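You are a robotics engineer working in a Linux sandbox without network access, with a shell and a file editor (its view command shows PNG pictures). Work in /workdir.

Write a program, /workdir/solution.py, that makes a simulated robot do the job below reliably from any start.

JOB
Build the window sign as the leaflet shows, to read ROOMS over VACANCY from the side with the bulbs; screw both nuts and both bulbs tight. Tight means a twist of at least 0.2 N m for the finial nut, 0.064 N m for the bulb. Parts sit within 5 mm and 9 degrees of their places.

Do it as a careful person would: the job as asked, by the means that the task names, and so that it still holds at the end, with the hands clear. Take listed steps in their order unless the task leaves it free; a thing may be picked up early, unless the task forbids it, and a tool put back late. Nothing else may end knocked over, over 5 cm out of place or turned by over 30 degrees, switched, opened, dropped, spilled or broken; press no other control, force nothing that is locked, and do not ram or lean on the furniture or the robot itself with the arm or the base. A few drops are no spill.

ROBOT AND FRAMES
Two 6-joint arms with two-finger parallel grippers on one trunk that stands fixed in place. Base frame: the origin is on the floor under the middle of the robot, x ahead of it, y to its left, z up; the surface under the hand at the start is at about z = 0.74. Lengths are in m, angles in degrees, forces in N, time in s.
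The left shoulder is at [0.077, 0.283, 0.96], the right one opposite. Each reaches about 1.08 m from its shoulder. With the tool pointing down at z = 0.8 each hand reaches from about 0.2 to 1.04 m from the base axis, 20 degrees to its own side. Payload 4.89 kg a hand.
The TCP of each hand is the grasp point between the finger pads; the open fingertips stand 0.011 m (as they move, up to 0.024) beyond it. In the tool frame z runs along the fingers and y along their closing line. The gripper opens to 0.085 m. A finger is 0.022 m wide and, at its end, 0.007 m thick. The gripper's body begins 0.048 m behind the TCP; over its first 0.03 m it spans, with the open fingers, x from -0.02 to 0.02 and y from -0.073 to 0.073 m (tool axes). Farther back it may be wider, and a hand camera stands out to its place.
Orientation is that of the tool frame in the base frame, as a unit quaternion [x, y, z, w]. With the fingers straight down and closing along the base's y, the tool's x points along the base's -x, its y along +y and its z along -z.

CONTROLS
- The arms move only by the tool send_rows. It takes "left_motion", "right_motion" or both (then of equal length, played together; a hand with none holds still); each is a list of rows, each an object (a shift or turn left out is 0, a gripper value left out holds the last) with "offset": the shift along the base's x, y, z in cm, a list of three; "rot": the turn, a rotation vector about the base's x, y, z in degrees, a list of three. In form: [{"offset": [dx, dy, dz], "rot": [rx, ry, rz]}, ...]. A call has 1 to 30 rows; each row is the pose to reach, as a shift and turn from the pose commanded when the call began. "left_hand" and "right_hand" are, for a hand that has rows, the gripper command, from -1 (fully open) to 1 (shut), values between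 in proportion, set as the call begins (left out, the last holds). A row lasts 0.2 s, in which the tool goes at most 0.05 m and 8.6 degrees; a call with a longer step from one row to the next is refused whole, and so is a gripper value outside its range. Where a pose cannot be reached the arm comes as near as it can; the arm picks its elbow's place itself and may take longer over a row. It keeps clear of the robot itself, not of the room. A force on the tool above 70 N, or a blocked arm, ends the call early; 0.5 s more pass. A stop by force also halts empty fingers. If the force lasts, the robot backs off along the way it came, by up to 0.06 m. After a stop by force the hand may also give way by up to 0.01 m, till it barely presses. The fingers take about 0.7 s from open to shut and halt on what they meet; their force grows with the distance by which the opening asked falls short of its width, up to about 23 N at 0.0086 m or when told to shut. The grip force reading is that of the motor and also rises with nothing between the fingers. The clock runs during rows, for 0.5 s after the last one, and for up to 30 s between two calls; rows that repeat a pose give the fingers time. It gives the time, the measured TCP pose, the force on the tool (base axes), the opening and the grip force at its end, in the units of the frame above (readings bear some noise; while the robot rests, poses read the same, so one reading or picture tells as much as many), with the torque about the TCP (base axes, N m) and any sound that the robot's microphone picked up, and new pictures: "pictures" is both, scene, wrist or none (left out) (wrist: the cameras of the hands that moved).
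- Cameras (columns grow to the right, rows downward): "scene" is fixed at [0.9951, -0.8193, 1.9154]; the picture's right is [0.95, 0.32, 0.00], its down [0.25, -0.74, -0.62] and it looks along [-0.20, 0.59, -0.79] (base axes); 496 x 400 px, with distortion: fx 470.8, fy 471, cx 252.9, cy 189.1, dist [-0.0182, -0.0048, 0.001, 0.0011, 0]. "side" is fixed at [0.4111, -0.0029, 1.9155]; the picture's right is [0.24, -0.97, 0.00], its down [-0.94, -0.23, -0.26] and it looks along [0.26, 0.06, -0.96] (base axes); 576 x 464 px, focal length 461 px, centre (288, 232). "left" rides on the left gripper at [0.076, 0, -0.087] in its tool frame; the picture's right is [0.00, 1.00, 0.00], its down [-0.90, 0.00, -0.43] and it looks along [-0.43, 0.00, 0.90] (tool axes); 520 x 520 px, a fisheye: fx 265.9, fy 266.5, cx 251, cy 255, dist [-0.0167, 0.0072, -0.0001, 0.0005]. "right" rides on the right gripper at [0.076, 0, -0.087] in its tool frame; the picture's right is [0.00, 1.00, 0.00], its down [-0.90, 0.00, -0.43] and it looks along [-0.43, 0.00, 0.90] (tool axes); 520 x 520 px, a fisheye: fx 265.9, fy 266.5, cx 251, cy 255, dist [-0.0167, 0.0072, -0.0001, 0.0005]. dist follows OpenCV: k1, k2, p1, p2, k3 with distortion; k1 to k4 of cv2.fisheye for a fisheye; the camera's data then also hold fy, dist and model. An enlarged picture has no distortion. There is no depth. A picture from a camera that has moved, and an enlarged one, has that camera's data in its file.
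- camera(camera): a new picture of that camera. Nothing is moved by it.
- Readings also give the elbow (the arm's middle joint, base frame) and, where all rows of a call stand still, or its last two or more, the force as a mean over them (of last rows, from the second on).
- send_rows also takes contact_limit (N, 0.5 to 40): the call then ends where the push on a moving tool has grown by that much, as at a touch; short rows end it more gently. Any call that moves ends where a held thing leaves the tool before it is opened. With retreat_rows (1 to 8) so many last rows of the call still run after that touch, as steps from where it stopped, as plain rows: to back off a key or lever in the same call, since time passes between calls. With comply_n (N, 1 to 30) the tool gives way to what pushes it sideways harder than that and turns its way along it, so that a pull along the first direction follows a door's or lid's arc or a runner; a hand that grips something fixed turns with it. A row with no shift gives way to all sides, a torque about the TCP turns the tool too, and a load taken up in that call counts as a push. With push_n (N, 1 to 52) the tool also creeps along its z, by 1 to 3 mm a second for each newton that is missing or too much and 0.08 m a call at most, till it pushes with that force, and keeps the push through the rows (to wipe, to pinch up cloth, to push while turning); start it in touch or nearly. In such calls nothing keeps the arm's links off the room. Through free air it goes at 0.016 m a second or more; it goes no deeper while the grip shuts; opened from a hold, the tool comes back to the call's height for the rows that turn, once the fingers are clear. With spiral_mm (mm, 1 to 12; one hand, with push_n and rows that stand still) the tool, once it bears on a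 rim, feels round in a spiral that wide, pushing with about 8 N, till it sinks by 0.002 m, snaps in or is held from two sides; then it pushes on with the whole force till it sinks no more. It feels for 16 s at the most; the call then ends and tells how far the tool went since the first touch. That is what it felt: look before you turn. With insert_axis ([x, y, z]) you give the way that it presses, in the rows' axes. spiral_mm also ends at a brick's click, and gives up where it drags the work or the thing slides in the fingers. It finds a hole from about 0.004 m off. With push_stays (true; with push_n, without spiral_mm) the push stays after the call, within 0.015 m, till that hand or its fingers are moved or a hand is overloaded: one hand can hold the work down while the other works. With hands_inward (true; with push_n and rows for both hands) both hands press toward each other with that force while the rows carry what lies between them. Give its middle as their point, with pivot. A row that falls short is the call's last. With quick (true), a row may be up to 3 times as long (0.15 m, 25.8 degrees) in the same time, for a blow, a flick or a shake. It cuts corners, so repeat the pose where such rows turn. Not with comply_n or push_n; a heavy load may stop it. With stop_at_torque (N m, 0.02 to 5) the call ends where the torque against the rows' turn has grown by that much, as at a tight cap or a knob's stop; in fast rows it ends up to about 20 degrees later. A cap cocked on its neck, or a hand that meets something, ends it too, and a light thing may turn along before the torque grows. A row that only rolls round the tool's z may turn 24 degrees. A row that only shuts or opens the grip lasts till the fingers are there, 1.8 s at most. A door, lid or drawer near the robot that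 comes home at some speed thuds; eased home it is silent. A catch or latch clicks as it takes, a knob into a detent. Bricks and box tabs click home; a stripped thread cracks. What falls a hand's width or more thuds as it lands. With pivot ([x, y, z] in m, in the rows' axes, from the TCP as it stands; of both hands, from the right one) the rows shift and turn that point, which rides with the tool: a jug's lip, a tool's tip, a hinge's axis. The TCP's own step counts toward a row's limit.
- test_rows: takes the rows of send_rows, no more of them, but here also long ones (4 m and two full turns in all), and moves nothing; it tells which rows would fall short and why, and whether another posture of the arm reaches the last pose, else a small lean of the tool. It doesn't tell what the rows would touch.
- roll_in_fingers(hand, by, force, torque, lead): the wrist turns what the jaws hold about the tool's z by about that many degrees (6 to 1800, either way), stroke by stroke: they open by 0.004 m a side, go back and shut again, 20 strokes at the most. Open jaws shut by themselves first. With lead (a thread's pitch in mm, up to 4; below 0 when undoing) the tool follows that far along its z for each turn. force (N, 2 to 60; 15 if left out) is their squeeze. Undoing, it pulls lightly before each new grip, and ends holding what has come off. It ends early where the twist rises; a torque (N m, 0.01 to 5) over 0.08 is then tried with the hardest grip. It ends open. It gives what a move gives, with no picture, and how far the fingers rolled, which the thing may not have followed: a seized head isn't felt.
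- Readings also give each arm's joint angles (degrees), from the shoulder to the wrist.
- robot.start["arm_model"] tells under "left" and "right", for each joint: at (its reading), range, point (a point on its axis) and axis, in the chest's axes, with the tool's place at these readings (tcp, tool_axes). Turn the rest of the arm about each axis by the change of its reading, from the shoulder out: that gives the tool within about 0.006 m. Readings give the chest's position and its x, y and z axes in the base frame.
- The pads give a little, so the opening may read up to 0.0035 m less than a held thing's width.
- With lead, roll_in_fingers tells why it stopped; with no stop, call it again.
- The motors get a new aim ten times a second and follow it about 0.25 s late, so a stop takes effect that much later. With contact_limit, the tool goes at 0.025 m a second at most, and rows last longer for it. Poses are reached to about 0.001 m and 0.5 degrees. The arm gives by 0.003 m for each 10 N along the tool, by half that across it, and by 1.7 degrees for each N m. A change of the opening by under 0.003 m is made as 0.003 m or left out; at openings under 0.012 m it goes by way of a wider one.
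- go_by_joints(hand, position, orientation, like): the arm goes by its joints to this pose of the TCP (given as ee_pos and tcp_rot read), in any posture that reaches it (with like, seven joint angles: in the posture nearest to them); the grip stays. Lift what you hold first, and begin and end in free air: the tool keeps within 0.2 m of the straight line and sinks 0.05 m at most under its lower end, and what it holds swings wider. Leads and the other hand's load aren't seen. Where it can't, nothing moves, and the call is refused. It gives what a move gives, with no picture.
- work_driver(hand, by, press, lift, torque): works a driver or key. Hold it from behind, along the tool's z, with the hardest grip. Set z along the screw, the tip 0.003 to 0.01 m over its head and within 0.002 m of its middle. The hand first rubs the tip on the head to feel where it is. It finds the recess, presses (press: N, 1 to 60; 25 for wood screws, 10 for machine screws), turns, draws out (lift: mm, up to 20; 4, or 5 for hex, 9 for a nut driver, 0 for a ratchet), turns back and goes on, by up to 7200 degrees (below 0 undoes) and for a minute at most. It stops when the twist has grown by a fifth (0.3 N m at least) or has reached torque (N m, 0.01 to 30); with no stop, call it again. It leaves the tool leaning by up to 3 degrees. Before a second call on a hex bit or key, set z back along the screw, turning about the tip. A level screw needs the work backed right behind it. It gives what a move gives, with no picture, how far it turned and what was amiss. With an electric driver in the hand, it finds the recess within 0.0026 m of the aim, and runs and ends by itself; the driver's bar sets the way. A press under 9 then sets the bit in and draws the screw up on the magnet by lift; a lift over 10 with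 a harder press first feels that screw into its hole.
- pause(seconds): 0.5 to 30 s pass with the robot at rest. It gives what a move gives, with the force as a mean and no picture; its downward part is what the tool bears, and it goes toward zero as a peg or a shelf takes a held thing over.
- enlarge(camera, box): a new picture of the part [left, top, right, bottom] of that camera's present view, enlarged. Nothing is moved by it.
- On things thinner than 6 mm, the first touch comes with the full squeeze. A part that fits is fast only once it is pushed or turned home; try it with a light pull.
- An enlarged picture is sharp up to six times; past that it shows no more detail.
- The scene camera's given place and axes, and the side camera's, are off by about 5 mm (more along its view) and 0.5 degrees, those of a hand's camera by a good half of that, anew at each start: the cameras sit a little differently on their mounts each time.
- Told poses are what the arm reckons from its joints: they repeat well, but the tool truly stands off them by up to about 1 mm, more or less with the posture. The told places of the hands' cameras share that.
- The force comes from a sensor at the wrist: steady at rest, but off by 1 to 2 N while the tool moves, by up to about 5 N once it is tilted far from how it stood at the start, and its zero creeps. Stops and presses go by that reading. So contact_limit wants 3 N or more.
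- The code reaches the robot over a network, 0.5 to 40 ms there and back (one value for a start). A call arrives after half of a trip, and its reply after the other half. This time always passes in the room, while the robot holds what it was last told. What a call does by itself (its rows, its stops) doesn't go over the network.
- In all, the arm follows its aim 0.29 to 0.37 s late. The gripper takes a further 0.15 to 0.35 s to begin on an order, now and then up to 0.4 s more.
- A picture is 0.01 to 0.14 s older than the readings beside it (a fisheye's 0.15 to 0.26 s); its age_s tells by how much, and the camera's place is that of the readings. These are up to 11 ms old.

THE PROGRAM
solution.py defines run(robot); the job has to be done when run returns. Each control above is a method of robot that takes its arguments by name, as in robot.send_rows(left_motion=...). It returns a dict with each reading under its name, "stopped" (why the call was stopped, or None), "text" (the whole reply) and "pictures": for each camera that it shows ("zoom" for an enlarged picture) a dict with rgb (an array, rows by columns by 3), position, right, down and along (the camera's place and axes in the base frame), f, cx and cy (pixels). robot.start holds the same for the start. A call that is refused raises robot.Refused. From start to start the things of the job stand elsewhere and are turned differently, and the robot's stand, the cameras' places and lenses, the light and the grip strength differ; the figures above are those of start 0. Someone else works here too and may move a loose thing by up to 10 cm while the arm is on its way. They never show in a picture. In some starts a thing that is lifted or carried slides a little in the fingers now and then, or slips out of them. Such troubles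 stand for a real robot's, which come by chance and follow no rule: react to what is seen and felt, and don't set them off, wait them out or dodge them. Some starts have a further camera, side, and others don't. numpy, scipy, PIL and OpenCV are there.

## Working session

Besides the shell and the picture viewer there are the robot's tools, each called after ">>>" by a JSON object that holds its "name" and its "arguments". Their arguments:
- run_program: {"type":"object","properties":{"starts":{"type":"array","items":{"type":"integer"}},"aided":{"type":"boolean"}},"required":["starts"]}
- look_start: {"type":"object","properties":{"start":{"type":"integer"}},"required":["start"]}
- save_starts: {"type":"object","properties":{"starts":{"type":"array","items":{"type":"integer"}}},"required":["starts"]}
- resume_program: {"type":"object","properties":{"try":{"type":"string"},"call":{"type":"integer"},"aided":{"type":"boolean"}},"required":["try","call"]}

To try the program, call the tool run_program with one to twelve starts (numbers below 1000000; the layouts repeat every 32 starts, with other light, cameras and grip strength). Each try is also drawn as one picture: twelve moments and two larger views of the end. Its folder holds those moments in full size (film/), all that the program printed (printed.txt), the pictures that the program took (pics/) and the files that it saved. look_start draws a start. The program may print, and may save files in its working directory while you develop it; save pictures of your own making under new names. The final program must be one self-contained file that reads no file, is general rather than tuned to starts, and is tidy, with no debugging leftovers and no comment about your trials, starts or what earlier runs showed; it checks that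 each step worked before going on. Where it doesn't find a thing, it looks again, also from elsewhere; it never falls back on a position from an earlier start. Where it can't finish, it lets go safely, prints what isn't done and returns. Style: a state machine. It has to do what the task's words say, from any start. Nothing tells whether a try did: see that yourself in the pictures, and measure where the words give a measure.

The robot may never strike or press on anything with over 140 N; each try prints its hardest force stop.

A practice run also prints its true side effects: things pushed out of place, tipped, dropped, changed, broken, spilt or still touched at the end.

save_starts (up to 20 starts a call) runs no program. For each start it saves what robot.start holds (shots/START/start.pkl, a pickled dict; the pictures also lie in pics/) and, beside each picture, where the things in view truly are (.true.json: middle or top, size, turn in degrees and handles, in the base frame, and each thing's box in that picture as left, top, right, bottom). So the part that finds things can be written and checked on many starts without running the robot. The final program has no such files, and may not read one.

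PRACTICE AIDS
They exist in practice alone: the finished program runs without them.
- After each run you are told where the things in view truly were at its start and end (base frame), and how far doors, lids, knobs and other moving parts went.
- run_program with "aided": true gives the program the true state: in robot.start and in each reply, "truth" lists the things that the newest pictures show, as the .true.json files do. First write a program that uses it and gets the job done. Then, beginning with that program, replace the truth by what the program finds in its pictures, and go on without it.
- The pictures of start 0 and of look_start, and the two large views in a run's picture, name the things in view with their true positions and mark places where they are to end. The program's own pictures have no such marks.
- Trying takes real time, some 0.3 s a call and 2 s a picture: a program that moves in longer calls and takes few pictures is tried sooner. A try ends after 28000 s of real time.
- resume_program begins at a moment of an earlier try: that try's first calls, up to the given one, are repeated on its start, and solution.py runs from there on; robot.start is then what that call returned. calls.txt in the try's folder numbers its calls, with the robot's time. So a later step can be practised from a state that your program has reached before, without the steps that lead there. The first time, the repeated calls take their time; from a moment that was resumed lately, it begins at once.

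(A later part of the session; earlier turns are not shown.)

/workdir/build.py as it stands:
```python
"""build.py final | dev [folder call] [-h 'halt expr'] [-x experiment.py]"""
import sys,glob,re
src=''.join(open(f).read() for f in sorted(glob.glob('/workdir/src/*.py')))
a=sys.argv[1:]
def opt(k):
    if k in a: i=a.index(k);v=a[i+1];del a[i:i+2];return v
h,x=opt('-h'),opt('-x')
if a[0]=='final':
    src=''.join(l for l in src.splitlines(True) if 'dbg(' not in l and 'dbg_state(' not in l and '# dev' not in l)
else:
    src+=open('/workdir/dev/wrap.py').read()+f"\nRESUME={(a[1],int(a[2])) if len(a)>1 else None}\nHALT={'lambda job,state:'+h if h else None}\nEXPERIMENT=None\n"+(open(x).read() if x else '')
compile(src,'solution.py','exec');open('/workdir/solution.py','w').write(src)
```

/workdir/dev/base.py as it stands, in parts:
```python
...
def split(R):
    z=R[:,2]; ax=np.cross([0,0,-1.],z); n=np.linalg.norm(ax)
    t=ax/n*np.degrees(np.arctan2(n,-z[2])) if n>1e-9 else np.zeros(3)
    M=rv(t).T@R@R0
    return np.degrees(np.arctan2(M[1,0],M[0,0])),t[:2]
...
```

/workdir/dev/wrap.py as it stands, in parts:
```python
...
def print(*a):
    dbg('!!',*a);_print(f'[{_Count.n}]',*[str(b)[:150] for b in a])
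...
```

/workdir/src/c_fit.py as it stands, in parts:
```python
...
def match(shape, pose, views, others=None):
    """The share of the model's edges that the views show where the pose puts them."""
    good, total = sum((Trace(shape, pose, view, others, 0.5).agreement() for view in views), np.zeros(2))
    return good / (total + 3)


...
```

```bash
cd /workdir && grep -v regard runs/039_start200/log.txt | cut -c1-140 | head -22; python - <<'E'
import glob,re,collections
C=collections.defaultdict(lambda:collections.Counter())
for d in sorted(glob.glob('runs/03[0178]_start*')):
    st=''
    for l in open(d+'/log.txt').read().split('\n'):
        if l.startswith('@'): st=l.split()
        m=re.match(r'\s+peck (\d)',l)
        if m: C[st[3]][int(m[1])]+=1
print({k:dict(v) for k,v in C.items()})
import numpy as np
A=collections.defaultdict(list)
for d in sorted(glob.glob('runs/03[78]_start*')):
    st=''
    for l in open(d+'/log.txt').read().split('\n'):
        if l.startswith('@'): st=l.split()
        m=re.match(r'\s+sight foot \[(.*?)\] (\S+) (\S+)',l)
        if m: A[st[2],st[3]].append((np.linalg.norm([float(x) for x in m[1].split()[:2]]),float(m[3])))
for k,v in A.items():
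    v=np.array(v);print(k,len(v),'shift',np.percentile(v[:,0],[50,90,100]).round(1),'agree',np.percentile(v[:,1],[0,10,50]).round(2))
E
```

```text
@720 p209 t1857 r1050 examine board 
  refit board [939.88 -499.5 785.86] [-0.24 -0.12 -0.32] [-0 -0 0.14] 0.97 
  round 194.77 (-108.63,-109.54,199.52)
  board side 0.22 0.61
@727 p211 t1874 r1058 plan board 
  plan right board 3.35 pick (74.00,[-0 -0 0]) place [825.56 -137.1 844.78] (88.80,[-0.01 0.02 0]) [0 0 46]
@727 p211 t1874 r1060 pick board 
  refit board [939.64 -499.62 785.54] [0.17 -0.05 -0.2] [-0 -0 -0.09] 0.93 
  shut 8.00 [-0.1 -1 0.6] 31.90
@735 p213 t1888 r1067 deliver board 
@735 p213 t1888 r1067 approach board 
  vantage [-40 -120 40]
  sight nut [1.16 0.58 0.3] -0.00 0.93 854.10
  sight rail [-0.65 0.36 -0.19] -0.02 0.97 833.59
@739 p215 t1894 r1072 insert board 
  square 0.27
  sight nut [0.01 0 0.28] -0.00 0.93 854.08
  sight rail [-0.41 0.02 -0.13] 0.12 0.98 833.46
  peck 0 [-0.72 -0.05 -17.25] [-0.02 -0.21 0.24]
  lowered 0.36 [0.05 0.01] [0.21 -0.35 0.27] [-0.1 -0.4 -0.4] [0.05 0.01 -0.01]
  height 1.01
@748 p218 t1904 r1081 inspect board 
{'r272': {0: 1}, 'r348': {0: 1}, 'r428': {0: 1}, 'r446': {0: 1}, 'r499': {0: 2}, 'r519': {0: 1}, 'r544': {0: 2}, 'r567': {0: 1}, 'r613': {0: 1}, 'r644': {0: 1}, 'r682': {0: 2}, 'r720': {0: 2}, 'r747': {0: 1}, 'r910': {0: 1}, 'r1064': {0: 1}, 'r265': {0: 1}, 'r340': {0: 1}, 'r418': {0: 1}, 'r436': {0: 2}, 'r457': {0: 2}, 'r477': {0: 2}, 'r522': {0: 1}, 'r543': {0: 1}, 'r576': {0: 2}, 'r609': {0: 1}, 'r645': {0: 4}, 'r673': {0: 3}, 'r837': {0: 3}, 'r982': {0: 1}, 'r261': {0: 1}, 'r354': {0: 2}, 'r437': {0: 1}, 'r475': {0: 2}, 'r498': {0: 1}, 'r577': {0: 1}, 'r623': {0: 1}, 'r667': {0: 2}, 'r690': {0: 1}, 'r730': {0: 4}, 'r769': {0: 1}, 'r801': {0: 2}, 'r826': {0: 1},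 'r981': {0: 1}, 'r1137': {0: 1}, 'r267': {0: 1}, 'r360': {0: 1}, 'r442': {0: 1}, 'r461': {0: 1}, 'r484': {0: 1}, 'r512': {0: 3}, 'r533': {0: 1}, 'r561': {0: 2}, 'r589': {0: 2}, 'r629': {0: 2}, 'r779': {0: 2}, 'r814': {0: 1}, 'r888': {0: 1, 2: 1}, 'r1037': {0: 1}, 'r1192': {0: 1}, 'r398': {0: 1}, 'r622': {0: 1}, 'r668': {0: 2}, 'r692': {0: 2}, 'r722': {0: 2}, 'r746': {0: 1}, 'r773': {0: 1}, 'r804': {0: 1}, 'r836': {0: 3}, 'r870': {0: 2, 1: 1}, 'r897': {0: 2}, 'r1055': {0: 1}, 'r1214': {0: 1}, 'r281': {0: 2}, 'r378': {0: 1}, 'r453': {0: 1}, 'r516': {0: 1}, 'r569': {0: 1}, 'r592': {0: 1}, 'r618': {0: 3}, 'r656': {0: 2}, 'r688': {0: 1}, 'r759': {0: 1}, 'r926': {0: 1}, 'r1070': {0: 1}, 'r279': {0: 1}, 'r357': {0: 1}, 'r479': {0: 1}, 'r506': {0: 1}, 'r528': {0: 2}, 'r552': {0: 1}, 'r615': {0: 1}, 'r647': {0: 2}, 'r681': {0: 2}, 'r724': {0: 2}, 'r1062': {0: 1}, 'r440': {0: 1}, 'r460': {0: 1}, 'r481': {0: 1}, 'r501': {0: 1}, 'r525': {0: 2}, 'r545': {0: 2}, 'r568': {0: 1}, 'r600': {0: 1}, 'r686': {0: 1}, 'r881': {0: 1}, 'r1036': {0: 2}, 'r303': {0: 2}, 'r414': {0: 1}, 'r511': {0: 2}, 'r539': {0: 2}, 'r563': {0: 2}, 'r586': {0: 1}, 'r610': {0: 1}, 'r632': {0: 1}, 'r695': {0: 1}, 'r737': {0: 3}, 'r783': {0: 1}, 'r827': {0: 1}, 'r1007': {0: 1}, 'r1189': {0: 1}, 'r313': {0: 1}, 'r407': {0: 1}, 'r507': {0: 1}, 'r530': {0: 2}, 'r573': {0: 2}, 'r616': {0: 1}, 'r637': {0: 3}, 'r694': {0: 1}, 'r748': {0: 1}, 'r792': {0: 3}, 'r831': {0: 1}, 'r864': {0: 2}, 'r906': {0: 1, 3: 1}, 'r941': {0: 1}, 'r1167': {0: 1}, 'r1336': {0: 1}, 'r1356': {1: 1}, 'r306': {0: 1}, 'r402': {0: 1}, 'r515': {0: 1}, 'r587': {0: 2}, 'r611': {0: 2}, 'r662': {0: 1}, 'r698': {0: 3}, 'r788': {0: 2}, 'r832': {0: 1}, 'r860': {0: 1}, 'r1041': {0: 2}, 'r1230': {0: 1}, 'r312': {0: 3}, 'r409': {0: 1}, 'r551': {0: 3}, 'r574':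 {0: 1}, 'r599': {0: 1}, 'r626': {0: 1}, 'r648': {0: 3}, 'r768': {0: 1}, 'r808': {0: 1}, 'r1047': {0: 1}, 'r1229': {0: 2}, 'r289': {0: 1}, 'r389': {0: 1}, 'r488': {0: 1}, 'r521': {0: 1}, 'r547': {0: 2}, 'r570': {0: 2}, 'r594': {0: 2}, 'r625': {0: 2}, 'r654': {0: 2}, 'r691': {0: 2}, 'r743': {0: 2}, 'r822': {0: 1}, 'r1004': {0: 1}, 'r1203': {0: 1}, 'r307': {0: 1}, 'r401': {0: 2}, 'r590': {0: 1}, 'r643': {0: 1}, 'r671': {0: 1}, 'r762': {0: 2}, 'r1314': {0: 1}, 'r1346': {0: 2}, 'r1371': {0: 1}, 'r1809': {0: 1}, 'r2147': {0: 1}, 'r297': {0: 2}, 'r392': {0: 2}, 'r538': {0: 1}, 'r562': {0: 1}, 'r699': {0: 1}, 'r751': {0: 1}, 'r846': {0: 1}, 'r922': {4: 1}, 'r938': {5: 1}, 'r998': {0: 1}, 'r1030': {0: 1}, 'r1395': {0: 1}, 'r295': {0: 1}, 'r393': {0: 1}, 'r495': {0: 1}, 'r520': {0: 1}, 'r605': {0: 2}, 'r689': {0: 1}, 'r869': {0: 1}, 'r1304': {0: 1}, 'r1687': {0: 1}, 'r324': {0: 3}, 'r444': {0: 3}, 'r606': {0: 1}, 'r680': {0: 1}, 'r711': {0: 1}, 'r780': {0: 2}, 'r861': {0: 1}, 'r934': {0: 2}, 'r1040': {0: 2}, 'r1092': {0: 1}, 'r1573': {0: 1}, 'r1608': {1: 1}, 'r1646': {2: 1}, 'r1683': {3: 1}, 'r302': {0: 1}, 'r427': {0: 1}, 'r564': {0: 1}, 'r624': {0: 1}, 'r653': {0: 2}, 'r798': {0: 1}, 'r865': {0: 1}, 'r1013': {0: 1}, 'r1057': {0: 1}, 'r1325': {0: 1}, 'r1590': {0: 1}, 'r331': {0: 1}, 'r602': {0: 1}, 'r636': {0: 2}, 'r726': {0: 2}, 'r761': {0: 1}, 'r821': {0: 2}, 'r896': {0: 1}, 'r956': {0: 1}, 'r1135': {0: 1}, 'r1387': {0: 1}, 'r1636': {0: 1}, 'r435': {0: 3}, 'r558': {0: 1}, 'r588': {0: 1}, 'r678': {0: 1}, 'r704': {0: 2}, 'r815': {0: 1}, 'r849': {0: 1}, 'r917': {0: 2}, 'r993': {0: 1}, 'r1101': {0: 1}, 'r1156': {0: 1}, 'r1400': {0: 1}, 'r1638': {0: 1}, 'r425': {0: 1}, 'r536': {0: 1}, 'r583': {0: 1}, 'r620': {0: 1}, 'r842': {0: 1}, 'r908': {0: 1}, 'r1003': {0: 1}, 'r1045': {0: 1},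 'r1273': {0: 1}, 'r1529': {0: 1}, 'r332': {0: 1}, 'r472': {0: 1}, 'r640': {0: 1}, 'r672': {0: 1}, 'r776': {0: 1}, 'r857': {0: 1}, 'r915': {0: 1}, 'r1034': {0: 1}, 'r1317': {0: 1}, 'r1372': {0: 1}, 'r1407': {0: 1}, 'r1658': {0: 1}, 'r1903': {0: 1}, 'r309': {0: 1}, 'r591': {0: 2}, 'r630': {0: 1}, 'r665': {0: 1}, 'r710': {0: 1}, 'r764': {0: 1}, 'r893': {0: 1}, 'r962': {0: 1}, 'r1027': {0: 1}, 'r1105': {0: 1}, 'r1143': {0: 1}, 'r1411': {0: 1}, 'r1675': {0: 1}, 'r433': {0: 2}, 'r559': {0: 3}, 'r659': {0: 1}, 'r813': {0: 2}, 'r880': {0: 1}, 'r942': {0: 1}, 'r1081': {0: 1}, 'r1318': {0: 1}, 'r1549': {0: 1}, 'r315': {0: 1}, 'r421': {0: 1}, 'r571': {0: 1}, 'r634': {0: 1}, 'r666': {0: 1}, 'r770': {0: 1}, 'r838': {0: 1}, 'r877': {0: 1}, 'r930': {0: 1}, 'r959': {0: 1}, 'r1140': {0: 1}, 'r1353': {0: 1}, 'r1384': {1: 1}, 'r1410': {2: 1}, 'r1436': {3: 1, 0: 1}, 'r1462': {4: 1}, 'r290': {0: 2}, 'r504': {0: 1}, 'r556': {0: 2}, 'r585': {0: 1}, 'r617': {0: 2}, 'r650': {0: 1}, 'r738': {0: 1}, 'r894': {0: 1}, 'r1085': {0: 1}, 'r1274': {0: 1}, 'r566': {0: 1}, 'r687': {0: 2}, 'r839': {0: 1}, 'r961': {0: 1}, 'r1005': {0: 1}, 'r1071': {0: 1}, 'r1111': {0: 1}, 'r1163': {0: 1}, 'r1210': {0: 1}, 'r1444': {0: 1}, 'r1633': {0: 1}, 'r300': {0: 1}, 'r584': {0: 1}, 'r784': {0: 1}, 'r907': {0: 1}, 'r966': {0: 1}, 'r1000': {0: 1}, 'r1218': {0: 1}, 'r734': {0: 1}, 'r777': {0: 1}, 'r845': {0: 1}, 'r887': {0: 1}, 'r952': {0: 2}, 'r984': {0: 1}, 'r1187': {0: 1}, 'r1397': {0: 1}, 'r660': {0: 1}, 'r714': {0: 1}, 'r771': {0: 1}, 'r875': {0: 1}, 'r955': {0: 1}, 'r1001': {0: 1}, 'r1068': {0: 1}, 'r1113': {0: 1}, 'r1149': {0: 1}, 'r1365': {0: 1}, 'r1558': {0: 1}, 'r298': {0: 1}, 'r411': {0: 1}, 'r581': {0: 1}, 'r703': {0: 2}, 'r749': {0: 1}, 'r795': {0: 1}, 'r874': {0: 1}, 'r977': {0: 1}, 'r1042': {0: 1}, 'r1256':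 {0: 1}, 'r1461': {0: 1}, 'r635': {0: 1}, 'r675': {0: 1}, 'r895': {0: 1}, 'r980': {0: 1}, 'r1173': {0: 1}, 'r1427': {0: 1}}
('t206', 'r318') 1 shift [2.5 2.5 2.5] agree [0.89 0.89 0.89]
('t213', 'r324') 1 shift [0.2 0.2 0.2] agree [0.88 0.88 0.88]
('t426', 'r438') 1 shift [2.5 2.5 2.5] agree [0.91 0.91 0.91]
('t434', 'r444') 1 shift [0.3 0.3 0.3] agree [0.86 0.86 0.86]
('t652', 'r564') 1 shift [0.5 0.5 0.5] agree [0.81 0.81 0.81]
('t658', 'r570') 1 shift [0.1 0.1 0.1] agree [0.81 0.81 0.81]
('t698', 'r594') 1 shift [1.5 1.5 1.5] agree [0.7 0.7 0.7]
('t708', 'r606') 1 shift [0.2 0.2 0.2] agree [0.71 0.71 0.71]
('t753', 'r641') 1 shift [0.9 0.9 0.9] agree [0.84 0.84 0.84]
('t760', 'r648') 1 shift [0.4 0.4 0.4] agree [0.91 0.91 0.91]
('t798', 'r671') 1 shift [0.4 0.4 0.4] agree [0.91 0.91 0.91]
('t809', 'r680') 1 shift [0. 0. 0.] agree [0.91 0.91 0.91]
('t847', 'r704') 1 shift [0.6 0.6 0.6] agree [0.93 0.93 0.93]
('t854', 'r711') 1 shift [0.3 0.3 0.3] agree [0.94 0.94 0.94]
('t894', 'r734') 1 shift [0.3 0.3 0.3] agree [0.92 0.92 0.92]
('t906', 'r743') 1 shift [0.1 0.1 0.1] agree [0.89 0.89 0.89]
('t950', 'r773') 2 shift [0.2 0.3 0.3] agree [0.8  0.81 0.86]
('t959', 'r780') 1 shift [0. 0. 0.] agree [0.79 0.79 0.79]
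('t1015', 'r856') 1 shift [0.4 0.4 0.4] agree [0.86 0.86 0.86]
('t1020', 'r861') 1 shift [0.1 0.1 0.1] agree [0.86 0.86 0.86]
('t1074', 'r915') 1 shift [0.9 0.9 0.9] agree [0.75 0.75 0.75]
('t1088', 'r934') 1 shift [0.3 0.3 0.3] agree [0.77 0.77 0.77]
('t1185', 'r1023') 1 shift [1.1 1.1 1.1] agree [0.77 0.77 0.77]
('t1196', 'r1040') 1 shift [0.1 0.1 0.1] agree [0.84 0.84 0.84]
('t1254', 'r1085') 1 shift [0.9 0.9 0.9] agree [0.81 0.81 0.81]
('t1262', 'r1092') 1 shift [0.4 0.4 0.4] agree [0.85 0.85 0.85]
('t1596', 'r1336') 1 shift [0.5 0.5 0.5] agree [0.78 0.78 0.78]
('t1605', 'r1346') 1 shift [0.2 0.2 0.2] agree [0.8 0.8 0.8]
('t215', 'r294') 1 shift [2.2 2.2 2.2] agree [0.86 0.86 0.86]
('t225', 'r302') 1 shift [0.1 0.1 0.1] agree [0.83 0.83 0.83]
('t423', 'r419') 1 shift [2.1 2.1 2.1] agree [0.92 0.92 0.92]
('t432', 'r427') 1 shift [0.1 0.1 0.1] agree [0.71 0.71 0.71]
('t650', 'r558') 1 shift [0.7 0.7 0.7] agree [0.91 0.91 0.91]
('t657', 'r564') 1 shift [0.1 0.1 0.1] agree [0.93 0.93 0.93]
('t695', 'r588') 1 shift [0.7 0.7 0.7] agree [0.82 0.82 0.82]
('t702', 'r594') 1 shift [0.3 0.3 0.3] agree [0.81 0.81 0.81]
('t740', 'r618') 1 shift [1.4 1.4 1.4] agree [0.92 0.92 0.92]
('t747', 'r624') 1 shift [0. 0. 0.] agree [0.91 0.91 0.91]
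('t781', 'r646') 1 shift [0.5 0.5 0.5] agree [0.91 0.91 0.91]
('t788', 'r653') 1 shift [0.3 0.3 0.3] agree [0.89 0.89 0.89]
('t823', 'r677') 1 shift [0.5 0.5 0.5] agree [0.71 0.71 0.71]
('t836', 'r691') 1 shift [0. 0. 0.] agree [0.71 0.71 0.71]
('t882', 'r728') 1 shift [1. 1. 1.] agree [0.8 0.8 0.8]
('t909', 'r753') 1 shift [0.4 0.4 0.4] agree [0.81 0.81 0.81]
('t921', 'r762') 1 shift [0.5 0.5 0.5] agree [0.85 0.85 0.85]
('t960', 'r790') 1 shift [0.4 0.4 0.4] agree [0.92 0.92 0.92]
('t969', 'r798') 1 shift [0.1 0.1 0.1] agree [0.94 0.94 0.94]
('t1021', 'r859') 1 shift [1.2 1.2 1.2] agree [0.9 0.9 0.9]
('t1027', 'r865') 1 shift [0.3 0.3 0.3] agree [0.91 0.91 0.91]
('t1088', 'r927') 1 shift [1.5 1.5 1.5] agree [0.88 0.88 0.88]
('t1093', 'r934') 1 shift [0.3 0.3 0.3] agree [0.92 0.92 0.92]
('t1167', 'r1004') 1 shift [0.2 0.2 0.2] agree [0.8 0.8 0.8]
('t1174', 'r1013') 1 shift [0. 0. 0.] agree [0.84 0.84 0.84]
('t1219', 'r1053') 1 shift [1.6 1.6 1.6] agree [0.93 0.93 0.93]
('t1224', 'r1057') 1 shift [0.1 0.1 0.1] agree [0.81 0.81 0.81]
('t1524', 'r1319') 1 shift [2.5 2.5 2.5] agree [0.83 0.83 0.83]
('t1531', 'r1325') 1 shift [0.6 0.6 0.6] agree [0.75 0.75 0.75]
('t215', 'r323') 1 shift [1.4 1.4 1.4] agree [0.82 0.82 0.82]
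('t224', 'r331') 1 shift [1.3 1.3 1.3] agree [0.84 0.84 0.84]
('t469', 'r470') 1 shift [3.8 3.8 3.8] agree [0.85 0.85 0.85]
('t478', 'r477') 1 shift [2. 2. 2.] agree [0.87 0.87 0.87]
('t691', 'r596') 1 shift [1. 1. 1.] agree [0.93 0.93 0.93]
('t698', 'r602') 1 shift [0.1 0.1 0.1] agree [0.95 0.95 0.95]
('t740', 'r627') 1 shift [0.7 0.7 0.7] agree [0.94 0.94 0.94]
('t750', 'r636') 1 shift [0.3 0.3 0.3] agree [0.89 0.89 0.89]
('t789', 'r661') 1 shift [0.9 0.9 0.9] agree [0.92 0.92 0.92]
('t798', 'r668') 1 shift [0.1 0.1 0.1] agree [0.91 0.91 0.91]
('t835', 'r692') 1 shift [0.4 0.4 0.4] agree [0.94 0.94 0.94]
('t842', 'r698') 1 shift [0.2 0.2 0.2] agree [0.95 0.95 0.95]
('t877', 'r720') 1 shift [0.7 0.7 0.7] agree [0.93 0.93 0.93]
('t884', 'r726') 1 shift [0.1 0.1 0.1] agree [0.94 0.94 0.94]
('t918', 'r749') 1 shift [0.7 0.7 0.7] agree [0.79 0.79 0.79]
('t929', 'r761') 1 shift [0. 0. 0.] agree [0.77 0.77 0.77]
('t976', 'r805') 1 shift [0.2 0.2 0.2] agree [0.7 0.7 0.7]
('t986', 'r821') 1 shift [0.3 0.3 0.3] agree [0.79 0.79 0.79]
('t1044', 'r890') 1 shift [0.7 0.7 0.7] agree [0.93 0.93 0.93]
('t1050', 'r896') 1 shift [0. 0. 0.] agree [0.94 0.94 0.94]
('t1096', 'r950') 1 shift [1. 1. 1.] agree [0.87 0.87 0.87]
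('t1102', 'r956') 1 shift [0. 0. 0.] agree [0.89 0.89 0.89]
('t1179', 'r1024') 1 shift [1. 1. 1.] agree [0.66 0.66 0.66]
('t1189', 'r1041') 1 shift [0.3 0.3 0.3] agree [0.69 0.69 0.69]
('t1289', 'r1130') 1 shift [0.8 0.8 0.8] agree [0.84 0.84 0.84]
('t1294', 'r1135') 1 shift [0.3 0.3 0.3] agree [0.81 0.81 0.81]
('t1611', 'r1382') 1 shift [0.7 0.7 0.7] agree [0.87 0.87 0.87]
('t1616', 'r1387') 1 shift [0.5 0.5 0.5] agree [0.84 0.84 0.84]
('t212', 'r317') 1 shift [1.5 1.5 1.5] agree [0.88 0.88 0.88]
('t221', 'r324') 1 shift [0.2 0.2 0.2] agree [0.93 0.93 0.93]
('t418', 'r427') 1 shift [1.8 1.8 1.8] agree [0.94 0.94 0.94]
('t428', 'r435') 1 shift [0.1 0.1 0.1] agree [0.95 0.95 0.95]
('t643', 'r550') 1 shift [0.3 0.3 0.3] agree [0.87 0.87 0.87]
('t652', 'r558') 1 shift [0.4 0.4 0.4] agree [0.86 0.86 0.86]
('t683', 'r577') 1 shift [1.3 1.3 1.3] agree [0.76 0.76 0.76]
('t693', 'r588') 1 shift [0.4 0.4 0.4] agree [0.73 0.73 0.73]
('t759', 'r642') 1 shift [0.9 0.9 0.9] agree [0.81 0.81 0.81]
('t766', 'r647') 1 shift [0.2 0.2 0.2] agree [0.84 0.84 0.84]
('t804', 'r670') 1 shift [0.5 0.5 0.5] agree [0.88 0.88 0.88]
('t813', 'r678') 1 shift [0.2 0.2 0.2] agree [0.91 0.91 0.91]
('t843', 'r698') 1 shift [0.5 0.5 0.5] agree [0.93 0.93 0.93]
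('t849', 'r704') 1 shift [0.1 0.1 0.1] agree [0.87 0.87 0.87]
('t988', 'r808') 1 shift [0.6 0.6 0.6] agree [0.92 0.92 0.92]
('t995', 'r815') 1 shift [0.1 0.1 0.1] agree [0.9 0.9 0.9]
('t1042', 'r844') 1 shift [2.4 2.4 2.4] agree [0.89 0.89 0.89]
('t1048', 'r849') 1 shift [0.1 0.1 0.1] agree [0.9 0.9 0.9]
('t1092', 'r897') 1 shift [1.2 1.2 1.2] agree [0.79 0.79 0.79]
('t1102', 'r917') 1 shift [0.1 0.1 0.1] agree [0.67 0.67 0.67]
('t1151', 'r978') 1 shift [1.4 1.4 1.4] agree [0.77 0.77 0.77]
('t1161', 'r993') 1 shift [0.3 0.3 0.3] agree [0.77 0.77 0.77]
('t1257', 'r1088') 1 shift [1.3 1.3 1.3] agree [0.73 0.73 0.73]
('t1268', 'r1101') 1 shift [0. 0. 0.] agree [0.78 0.78 0.78]
('t1316', 'r1146') 1 shift [0.2 0.2 0.2] agree [0.67 0.67 0.67]
('t1324', 'r1156') 1 shift [0.1 0.1 0.1] agree [0.65 0.65 0.65]
('t1621', 'r1396') 1 shift [1.3 1.3 1.3] agree [0.87 0.87 0.87]
('t1626', 'r1400') 1 shift [0.1 0.1 0.1] agree [0.75 0.75 0.75]
('t197', 'r305') 1 shift [1.9 1.9 1.9] agree [0.88 0.88 0.88]
('t207', 'r312') 1 shift [0.3 0.3 0.3] agree [0.92 0.92 0.92]
('t406', 'r419') 1 shift [1. 1. 1.] agree [0.9 0.9 0.9]
('t415', 'r425') 1 shift [0.1 0.1 0.1] agree [0.94 0.94 0.94]
('t619', 'r530') 1 shift [0.2 0.2 0.2] agree [0.84 0.84 0.84]
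('t627', 'r536') 1 shift [0.1 0.1 0.1] agree [0.82 0.82 0.82]
('t697', 'r577') 1 shift [0.7 0.7 0.7] agree [0.87 0.87 0.87]
('t704', 'r583') 1 shift [0. 0. 0.] agree [0.8 0.8 0.8]
('t740', 'r605') 1 shift [1. 1. 1.] agree [0.8 0.8 0.8]
('t752', 'r620') 1 shift [0.2 0.2 0.2] agree [0.82 0.82 0.82]
('t786', 'r641') 1 shift [0.2 0.2 0.2] agree [0.81 0.81 0.81]
('t793', 'r648') 1 shift [0.1 0.1 0.1] agree [0.83 0.83 0.83]
('t828', 'r670') 1 shift [0.2 0.2 0.2] agree [0.76 0.76 0.76]
('t839', 'r682') 1 shift [0.1 0.1 0.1] agree [0.77 0.77 0.77]
< truncated lines 151-230 >
...ft [0.9 0.9 0.9] agree [0.85 0.85 0.85]
('t835', 'r659') 1 shift [0. 0. 0.] agree [0.88 0.88 0.88]
('t876', 'r684') 1 shift [0.4 0.4 0.4] agree [0.88 0.88 0.88]
('t886', 'r692') 1 shift [0. 0. 0.] agree [0.86 0.86 0.86]
('t923', 'r715') 1 shift [0.2 0.2 0.2] agree [0.74 0.74 0.74]
('t933', 'r726') 1 shift [0.5 0.5 0.5] agree [0.77 0.77 0.77]
('t1022', 'r791') 1 shift [1.5 1.5 1.5] agree [0.7 0.7 0.7]
('t1036', 'r813') 1 shift [0.1 0.1 0.1] agree [0.7 0.7 0.7]
('t1091', 'r874') 1 shift [2.1 2.1 2.1] agree [0.9 0.9 0.9]
('t1097', 'r880') 1 shift [0.2 0.2 0.2] agree [0.91 0.91 0.91]
('t1140', 'r928') 1 shift [0.8 0.8 0.8] agree [0.8 0.8 0.8]
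('t1150', 'r942') 1 shift [0.1 0.1 0.1] agree [0.8 0.8 0.8]
('t1236', 'r1028') 1 shift [1. 1. 1.] agree [0.84 0.84 0.84]
('t1242', 'r1036') 1 shift [0.2 0.2 0.2] agree [0.87 0.87 0.87]
('t1279', 'r1065') 1 shift [0.3 0.3 0.3] agree [0.66 0.66 0.66]
('t1288', 'r1081') 1 shift [0.2 0.2 0.2] agree [0.67 0.67 0.67]
('t1596', 'r1313') 1 shift [0.3 0.3 0.3] agree [0.87 0.87 0.87]
('t1601', 'r1318') 1 shift [0.1 0.1 0.1] agree [0.87 0.87 0.87]
('t248', 'r308') 1 shift [3. 3. 3.] agree [0.89 0.89 0.89]
('t259', 'r315') 1 shift [0.7 0.7 0.7] agree [0.87 0.87 0.87]
('t459', 'r415') 1 shift [0.5 0.5 0.5] agree [0.8 0.8 0.8]
('t468', 'r421') 1 shift [0.1 0.1 0.1] agree [0.79 0.79 0.79]
('t690', 'r538') 1 shift [1.3 1.3 1.3] agree [0.91 0.91 0.91]
('t699', 'r545') 1 shift [0.4 0.4 0.4] agree [0.88 0.88 0.88]
('t731', 'r566') 1 shift [0.9 0.9 0.9] agree [0.9 0.9 0.9]
('t737', 'r571') 1 shift [0.1 0.1 0.1] agree [0.93 0.93 0.93]
('t784', 'r597') 1 shift [0.7 0.7 0.7] agree [0.96 0.96 0.96]
('t793', 'r605') 1 shift [0.1 0.1 0.1] agree [0.95 0.95 0.95]
('t829', 'r629') 1 shift [0.3 0.3 0.3] agree [0.94 0.94 0.94]
('t836', 'r634') 1 shift [0. 0. 0.] agree [0.92 0.92 0.92]
('t877', 'r659') 1 shift [1.2 1.2 1.2] agree [0.89 0.89 0.89]
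('t884', 'r666') 1 shift [0.2 0.2 0.2] agree [0.84 0.84 0.84]
('t928', 'r692') 1 shift [1.5 1.5 1.5] agree [0.91 0.91 0.91]
('t934', 'r698') 1 shift [0.2 0.2 0.2] agree [0.9 0.9 0.9]
('t1022', 'r751') 1 shift [1.9 1.9 1.9] agree [0.7 0.7 0.7]
('t1032', 'r770') 1 shift [0.4 0.4 0.4] agree [0.75 0.75 0.75]
('t1082', 'r834') 1 shift [0.3 0.3 0.3] agree [0.88 0.88 0.88]
('t1087', 'r838') 1 shift [0.1 0.1 0.1] agree [0.92 0.92 0.92]
('t1137', 'r873') 1 shift [1.3 1.3 1.3] agree [0.86 0.86 0.86]
('t1142', 'r877') 1 shift [0.1 0.1 0.1] agree [0.86 0.86 0.86]
('t1213', 'r925') 1 shift [0.9 0.9 0.9] agree [0.88 0.88 0.88]
('t1220', 'r930') 1 shift [0.2 0.2 0.2] agree [0.89 0.89 0.89]
('t1257', 'r955') 1 shift [0.1 0.1 0.1] agree [0.85 0.85 0.85]
('t1262', 'r959') 1 shift [0.1 0.1 0.1] agree [0.84 0.84 0.84]
('t1543', 'r1128') 1 shift [0.3 0.3 0.3] agree [0.63 0.63 0.63]
('t1554', 'r1140') 1 shift [0.2 0.2 0.2] agree [0.75 0.75 0.75]
('t189', 'r283') 1 shift [1.4 1.4 1.4] agree [0.92 0.92 0.92]
('t199', 'r290') 1 shift [0.2 0.2 0.2] agree [0.95 0.95 0.95]
('t401', 'r387') 1 shift [1. 1. 1.] agree [0.88 0.88 0.88]
('t407', 'r392') 1 shift [0.3 0.3 0.3] agree [0.87 0.87 0.87]
('t613', 'r497') 1 shift [1. 1. 1.] agree [0.91 0.91 0.91]
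('t622', 'r504') 1 shift [0.2 0.2 0.2] agree [0.91 0.91 0.91]
('t652', 'r521') 1 shift [1.1 1.1 1.1] agree [0.86 0.86 0.86]
('t660', 'r528') 1 shift [0. 0. 0.] agree [0.85 0.85 0.85]
('t695', 'r550') 1 shift [0.6 0.6 0.6] agree [0.94 0.94 0.94]
('t702', 'r556') 1 shift [0.2 0.2 0.2] agree [0.93 0.93 0.93]
('t739', 'r580') 1 shift [1.2 1.2 1.2] agree [0.88 0.88 0.88]
('t745', 'r585') 1 shift [0.5 0.5 0.5] agree [0.84 0.84 0.84]
('t783', 'r609') 1 shift [1.7 1.7 1.7] agree [0.85 0.85 0.85]
('t792', 'r617') 1 shift [0. 0. 0.] agree [0.91 0.91 0.91]
('t833', 'r645') 1 shift [0.4 0.4 0.4] agree [0.89 0.89 0.89]
('t838', 'r650') 1 shift [0.1 0.1 0.1] agree [0.88 0.88 0.88]
('t869', 'r671') 1 shift [1. 1. 1.] agree [0.73 0.73 0.73]
('t878', 'r681') 1 shift [1. 1. 1.] agree [0.72 0.72 0.72]
('t930', 'r734') 1 shift [1.4 1.4 1.4] agree [0.83 0.83 0.83]
('t935', 'r738') 1 shift [0.3 0.3 0.3] agree [0.86 0.86 0.86]
('t981', 'r786') 1 shift [1.2 1.2 1.2] agree [0.8 0.8 0.8]
('t988', 'r792') 1 shift [0.2 0.2 0.2] agree [0.85 0.85 0.85]
('t1082', 'r859') 1 shift [1.6 1.6 1.6] agree [0.83 0.83 0.83]
('t1088', 'r864') 1 shift [0.1 0.1 0.1] agree [0.84 0.84 0.84]
('t1125', 'r890') 1 shift [0.4 0.4 0.4] agree [0.81 0.81 0.81]
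('t1130', 'r894') 1 shift [0.1 0.1 0.1] agree [0.73 0.73 0.73]
('t1416', 'r1076') 1 shift [1.3 1.3 1.3] agree [0.7 0.7 0.7]
('t1426', 'r1085') 1 shift [0.1 0.1 0.1] agree [0.71 0.71 0.71]
('t235', 'r296') 1 shift [0.9 0.9 0.9] agree [0.94 0.94 0.94]
('t245', 'r303') 1 shift [0.1 0.1 0.1] agree [0.95 0.95 0.95]
('t492', 'r437') 1 shift [1. 1. 1.] agree [0.91 0.91 0.91]
('t501', 'r444') 1 shift [0.1 0.1 0.1] agree [0.92 0.92 0.92]
('t725', 'r558') 1 shift [0.9 0.9 0.9] agree [0.84 0.84 0.84]
('t733', 'r566') 1 shift [0.1 0.1 0.1] agree [0.82 0.82 0.82]
('t828', 'r630') 1 shift [0.6 0.6 0.6] agree [0.87 0.87 0.87]
('t835', 'r637') 1 shift [0.3 0.3 0.3] agree [0.87 0.87 0.87]
('t904', 'r682') 1 shift [0.6 0.6 0.6] agree [0.81 0.81 0.81]
('t911', 'r687') 1 shift [0.1 0.1 0.1] agree [0.77 0.77 0.77]
('t1025', 'r834') 1 shift [0.5 0.5 0.5] agree [0.9 0.9 0.9]
('t1033', 'r839') 1 shift [0.1 0.1 0.1] agree [0.92 0.92 0.92]
('t1145', 'r956') 1 shift [0.4 0.4 0.4] agree [0.83 0.83 0.83]
('t1152', 'r961') 1 shift [0. 0. 0.] agree [0.83 0.83 0.83]
('t1232', 'r1000') 1 shift [1.1 1.1 1.1] agree [0.87 0.87 0.87]
('t1240', 'r1005') 1 shift [0.2 0.2 0.2] agree [0.79 0.79 0.79]
('t1289', 'r1034') 1 shift [0.1 0.1 0.1] agree [0.88 0.88 0.88]
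('t1296', 'r1040') 1 shift [0. 0. 0.] agree [0.84 0.84 0.84]
('t1341', 'r1067') 1 shift [0. 0. 0.] agree [0.89 0.89 0.89]
('t1346', 'r1071') 1 shift [0.1 0.1 0.1] agree [0.91 0.91 0.91]
('t1405', 'r1108') 1 shift [1.1 1.1 1.1] agree [0.87 0.87 0.87]
('t1410', 'r1111') 1 shift [0.3 0.3 0.3] agree [0.92 0.92 0.92]
('t1478', 'r1151') 1 shift [0.7 0.7 0.7] agree [0.73 0.73 0.73]
('t1488', 'r1163') 1 shift [0.2 0.2 0.2] agree [0.74 0.74 0.74]
('t1537', 'r1202') 1 shift [2. 2. 2.] agree [0.68 0.68 0.68]
('t1544', 'r1210') 1 shift [2.3 2.3 2.3] agree [0.56 0.56 0.56]
('t1860', 'r1434') 1 shift [0.6 0.6 0.6] agree [0.74 0.74 0.74]
('t1869', 'r1444') 1 shift [0.3 0.3 0.3] agree [0.77 0.77 0.77]
('t201', 'r294') 1 shift [1.6 1.6 1.6] agree [0.84 0.84 0.84]
('t209', 'r300') 1 shift [0.1 0.1 0.1] agree [0.81 0.81 0.81]
('t450', 'r428') 1 shift [1.3 1.3 1.3] agree [0.94 0.94 0.94]
('t458', 'r433') 1 shift [0.1 0.1 0.1] agree [0.96 0.96 0.96]
('t674', 'r550') 1 shift [0.6 0.6 0.6] agree [0.91 0.91 0.91]
('t683', 'r556') 1 shift [0. 0. 0.] agree [0.9 0.9 0.9]
('t716', 'r578') 1 shift [0.1 0.1 0.1] agree [0.92 0.92 0.92]
('t724', 'r584') 1 shift [0.1 0.1 0.1] agree [0.9 0.9 0.9]
('t759', 'r609') 1 shift [0.3 0.3 0.3] agree [0.94 0.94 0.94]
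('t769', 'r617') 1 shift [0.3 0.3 0.3] agree [0.94 0.94 0.94]
('t812', 'r644') 1 shift [0.4 0.4 0.4] agree [0.92 0.92 0.92]
('t822', 'r653') 1 shift [0.2 0.2 0.2] agree [0.89 0.89 0.89]
('t858', 'r676') 1 shift [0.7 0.7 0.7] agree [0.7 0.7 0.7]
('t868', 'r687') 1 shift [0.5 0.5 0.5] agree [0.69 0.69 0.69]
('t921', 'r726') 1 shift [0.7 0.7 0.7] agree [0.94 0.94 0.94]
('t936', 'r737') 1 shift [0.2 0.2 0.2] agree [0.95 0.95 0.95]
('t994', 'r769') 1 shift [0.3 0.3 0.3] agree [0.79 0.79 0.79]
('t1005', 'r784') 1 shift [0.1 0.1 0.1] agree [0.76 0.76 0.76]
('t1071', 'r866') 1 shift [0.4 0.4 0.4] agree [0.89 0.89 0.89]
('t1077', 'r870') 1 shift [0.3 0.3 0.3] agree [0.86 0.86 0.86]
('t1132', 'r902') 1 shift [1.1 1.1 1.1] agree [0.81 0.81 0.81]
('t1137', 'r907') 1 shift [0.3 0.3 0.3] agree [0.8 0.8 0.8]
('t1209', 'r957') 1 shift [0.4 0.4 0.4] agree [0.8 0.8 0.8]
('t1218', 'r966') 1 shift [0.2 0.2 0.2] agree [0.85 0.85 0.85]
('t1261', 'r990') 1 shift [0.5 0.5 0.5] agree [0.76 0.76 0.76]
('t1270', 'r1000') 1 shift [0.1 0.1 0.1] agree [0.77 0.77 0.77]
('t1575', 'r1211') 1 shift [0.7 0.7 0.7] agree [0.89 0.89 0.89]
('t1583', 'r1218') 1 shift [0.1 0.1 0.1] agree [0.91 0.91 0.91]
('t236', 'r318') 1 shift [0.2 0.2 0.2] agree [0.92 0.92 0.92]
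('t245', 'r324') 1 shift [0.1 0.1 0.1] agree [0.94 0.94 0.94]
('t444', 'r428') 1 shift [0.8 0.8 0.8] agree [0.94 0.94 0.94]
('t452', 'r435') 1 shift [0.2 0.2 0.2] agree [0.96 0.96 0.96]
('t676', 'r550') 1 shift [1. 1. 1.] agree [0.92 0.92 0.92]
('t684', 'r559') 1 shift [0.4 0.4 0.4] agree [0.92 0.92 0.92]
('t722', 'r581') 1 shift [1.4 1.4 1.4] agree [0.75 0.75 0.75]
('t732', 'r591') 1 shift [0.1 0.1 0.1] agree [0.79 0.79 0.79]
('t773', 'r628') 1 shift [0.3 0.3 0.3] agree [0.92 0.92 0.92]
('t783', 'r636') 1 shift [0.1 0.1 0.1] agree [0.91 0.91 0.91]
('t823', 'r662') 1 shift [0.6 0.6 0.6] agree [0.9 0.9 0.9]
('t829', 'r667') 1 shift [0.1 0.1 0.1] agree [0.9 0.9 0.9]
('t877', 'r695') 1 shift [0.3 0.3 0.3] agree [0.96 0.96 0.96]
('t888', 'r704') 1 shift [0.2 0.2 0.2] agree [0.94 0.94 0.94]
('t926', 'r728') 1 shift [0.1 0.1 0.1] agree [0.9 0.9 0.9]
('t932', 'r734') 1 shift [0.1 0.1 0.1] agree [0.9 0.9 0.9]
('t978', 'r762') 1 shift [0.7 0.7 0.7] agree [0.77 0.77 0.77]
('t988', 'r777') 1 shift [0.1 0.1 0.1] agree [0.75 0.75 0.75]
('t1044', 'r840') 1 shift [1.2 1.2 1.2] agree [0.83 0.83 0.83]
('t1049', 'r845') 1 shift [0.2 0.2 0.2] agree [0.88 0.88 0.88]
('t1091', 'r882') 1 shift [0.3 0.3 0.3] agree [0.82 0.82 0.82]
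('t1097', 'r887') 1 shift [0.1 0.1 0.1] agree [0.86 0.86 0.86]
('t1181', 'r947') 1 shift [0.8 0.8 0.8] agree [0.82 0.82 0.82]
('t1188', 'r952') 1 shift [0. 0. 0.] agree [0.86 0.86 0.86]
('t1223', 'r975') 1 shift [0.8 0.8 0.8] agree [0.62 0.62 0.62]
('t1231', 'r984') 1 shift [0.2 0.2 0.2] agree [0.56 0.56 0.56]
('t1518', 'r1173') 1 shift [0.6 0.6 0.6] agree [0.77 0.77 0.77]
('t1530', 'r1187') 1 shift [0.2 0.2 0.2] agree [0.81 0.81 0.81]
('t197', 'r290') 1 shift [1.7 1.7 1.7] agree [0.92 0.92 0.92]
('t205', 'r297') 1 shift [0.1 0.1 0.1] agree [0.95 0.95 0.95]
('t472', 'r437') 1 shift [1.5 1.5 1.5] agree [0.87 0.87 0.87]
('t480', 'r444') 1 shift [0. 0. 0.] agree [0.92 0.92 0.92]
('t686', 'r549') 1 shift [0.4 0.4 0.4] agree [0.69 0.69 0.69]
('t696', 'r559') 1 shift [0.3 0.3 0.3] agree [0.7 0.7 0.7]
('t787', 'r652') 1 shift [0.6 0.6 0.6] agree [0.81 0.81 0.81]
('t797', 'r660') 1 shift [0.1 0.1 0.1] agree [0.84 0.84 0.84]
('t866', 'r703') 1 shift [0.4 0.4 0.4] agree [0.74 0.74 0.74]
('t876', 'r714') 1 shift [0.3 0.3 0.3] agree [0.75 0.75 0.75]
('t926', 'r759') 1 shift [0.7 0.7 0.7] agree [0.88 0.88 0.88]
('t939', 'r771') 1 shift [0.1 0.1 0.1] agree [0.89 0.89 0.89]
('t976', 'r796') 1 shift [0.6 0.6 0.6] agree [0.66 0.66 0.66]
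('t989', 'r813') 1 shift [0.2 0.2 0.2] agree [0.71 0.71 0.71]
('t1058', 'r868') 1 shift [1. 1. 1.] agree [0.8 0.8 0.8]
('t1070', 'r875') 1 shift [0.1 0.1 0.1] agree [0.85 0.85 0.85]
('t1193', 'r944') 1 shift [1.1 1.1 1.1] agree [0.73 0.73 0.73]
('t1206', 'r955') 1 shift [0.3 0.3 0.3] agree [0.74 0.74 0.74]
('t1263', 'r999') 1 shift [0.5 0.5 0.5] agree [0.92 0.92 0.92]
('t1266', 'r1001') 1 shift [0.2 0.2 0.2] agree [0.93 0.93 0.93]
('t1364', 'r1060') 1 shift [0.6 0.6 0.6] agree [0.79 0.79 0.79]
('t1372', 'r1068') 1 shift [0.2 0.2 0.2] agree [0.84 0.84 0.84]
('t1445', 'r1108') 1 shift [0.5 0.5 0.5] agree [0.89 0.89 0.89]
('t1451', 'r1113') 1 shift [0.2 0.2 0.2] agree [0.92 0.92 0.92]
('t1497', 'r1145') 1 shift [0.3 0.3 0.3] agree [0.84 0.84 0.84]
('t1502', 'r1149') 1 shift [0.2 0.2 0.2] agree [0.8 0.8 0.8]
('t1794', 'r1361') 1 shift [0.2 0.2 0.2] agree [0.89 0.89 0.89]
('t1799', 'r1365') 1 shift [0.1 0.1 0.1] agree [0.86 0.86 0.86]
('t200', 'r292') 1 shift [1. 1. 1.] agree [0.87 0.87 0.87]
('t207', 'r298') 1 shift [0.5 0.5 0.5] agree [0.87 0.87 0.87]
('t408', 'r405') 1 shift [0.9 0.9 0.9] agree [0.96 0.96 0.96]
('t417', 'r411') 1 shift [0.1 0.1 0.1] agree [0.93 0.93 0.93]
('t668', 'r547') 1 shift [0.4 0.4 0.4] agree [0.87 0.87 0.87]
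('t675', 'r551') 1 shift [0. 0. 0.] agree [0.86 0.86 0.86]
('t709', 'r573') 1 shift [0.8 0.8 0.8] agree [0.91 0.91 0.91]
('t716', 'r581') 1 shift [0.2 0.2 0.2] agree [0.93 0.93 0.93]
('t750', 'r604') 1 shift [0.1 0.1 0.1] agree [0.92 0.92 0.92]
('t759', 'r611') 1 shift [0. 0. 0.] agree [0.92 0.92 0.92]
('t804', 'r639') 1 shift [0.7 0.7 0.7] agree [0.69 0.69 0.69]
('t816', 'r654') 1 shift [0.4 0.4 0.4] agree [0.73 0.73 0.73]
('t869', 'r692') 1 shift [0.8 0.8 0.8] agree [0.75 0.75 0.75]
('t878', 'r703') 1 shift [0.3 0.3 0.3] agree [0.73 0.73 0.73]
('t926', 'r740') 1 shift [0.4 0.4 0.4] agree [0.91 0.91 0.91]
('t936', 'r749') 1 shift [0.1 0.1 0.1] agree [0.88 0.88 0.88]
('t978', 'r776') 1 shift [0.3 0.3 0.3] agree [0.77 0.77 0.77]
('t989', 'r795') 1 shift [0.3 0.3 0.3] agree [0.76 0.76 0.76]
('t1046', 'r869') 1 shift [0.2 0.2 0.2] agree [0.9 0.9 0.9]
('t1052', 'r874') 1 shift [0. 0. 0.] agree [0.91 0.91 0.91]
('t1104', 'r913') 1 shift [0.2 0.2 0.2] agree [0.84 0.84 0.84]
('t1109', 'r917') 1 shift [0.1 0.1 0.1] agree [0.87 0.87 0.87]
('t1185', 'r965') 1 shift [0.5 0.5 0.5] agree [0.74 0.74 0.74]
('t1196', 'r977') 1 shift [0.3 0.3 0.3] agree [0.76 0.76 0.76]
('t1278', 'r1034') 1 shift [0.5 0.5 0.5] agree [0.65 0.65 0.65]
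('t1286', 'r1042') 1 shift [0.2 0.2 0.2] agree [0.68 0.68 0.68]
('t1583', 'r1249') 1 shift [0.6 0.6 0.6] agree [0.82 0.82 0.82]
('t1590', 'r1256') 1 shift [0.1 0.1 0.1] agree [0.83 0.83 0.83]
('t205', 'r284') 1 shift [1.9 1.9 1.9] agree [0.89 0.89 0.89]
('t213', 'r290') 1 shift [0.2 0.2 0.2] agree [0.86 0.86 0.86]
('t417', 'r395') 1 shift [1.6 1.6 1.6] agree [0.95 0.95 0.95]
('t426', 'r401') 1 shift [0.2 0.2 0.2] agree [0.96 0.96 0.96]
('t641', 'r518') 1 shift [0.3 0.3 0.3] agree [0.95 0.95 0.95]
('t650', 'r525') 1 shift [0.1 0.1 0.1] agree [0.95 0.95 0.95]
('t682', 'r546') 1 shift [0.1 0.1 0.1] agree [0.94 0.94 0.94]
('t690', 'r551') 1 shift [0.1 0.1 0.1] agree [0.93 0.93 0.93]
('t727', 'r575') 1 shift [2. 2. 2.] agree [0.76 0.76 0.76]
('t736', 'r587') 1 shift [0.9 0.9 0.9] agree [0.73 0.73 0.73]
('t781', 'r627') 1 shift [0.9 0.9 0.9] agree [0.93 0.93 0.93]
('t790', 'r635') 1 shift [0.2 0.2 0.2] agree [0.94 0.94 0.94]
('t834', 'r664') 1 shift [0.5 0.5 0.5] agree [0.94 0.94 0.94]
('t846', 'r675') 1 shift [0. 0. 0.] agree [0.9 0.9 0.9]
('t880', 'r698') 1 shift [0.6 0.6 0.6] agree [0.83 0.83 0.83]
('t885', 'r703') 1 shift [0.3 0.3 0.3] agree [0.8 0.8 0.8]
('t982', 'r770') 1 shift [1.1 1.1 1.1] agree [0.93 0.93 0.93]
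('t993', 'r779') 1 shift [0.4 0.4 0.4] agree [0.91 0.91 0.91]
('t1040', 'r833') 1 shift [0.6 0.6 0.6] agree [0.87 0.87 0.87]
('t1045', 'r837') 1 shift [0.1 0.1 0.1] agree [0.89 0.89 0.89]
('t1102', 'r889') 1 shift [1.2 1.2 1.2] agree [0.92 0.92 0.92]
('t1110', 'r895') 1 shift [0.1 0.1 0.1] agree [0.94 0.94 0.94]
('t1179', 'r943') 1 shift [1.7 1.7 1.7] agree [0.85 0.85 0.85]
('t1189', 'r952') 1 shift [0.1 0.1 0.1] agree [0.83 0.83 0.83]
('t1228', 'r977') 1 shift [0.8 0.8 0.8] agree [0.83 0.83 0.83]
('t1233', 'r980') 1 shift [0.4 0.4 0.4] agree [0.84 0.84 0.84]
('t1518', 'r1168') 1 shift [1.1 1.1 1.1] agree [0.82 0.82 0.82]
('t1524', 'r1173') 1 shift [0.1 0.1 0.1] agree [0.83 0.83 0.83]
```

```bash
cd /workdir
python build.py final && python dev/lint.py && awk 'length>120' solution.py | wc -l && grep -c "dbg\|# dev" solution.py; cp solution.py /tmp/final_v1.py; mkdir -p keep && cp solution.py keep/final_v1.py
```

```text
write-only attrs []
undefined set()
longest [(34, 'tighten'), (30, 'draw_out'), (29, 'route'), (25, 'insert'), (25, 'deliver'), (24, 'recover')]
no docstring ['foot_shape', 'board_shape', 'box', '__init__', '__init__', 'layer', '__init__']
0
0
```

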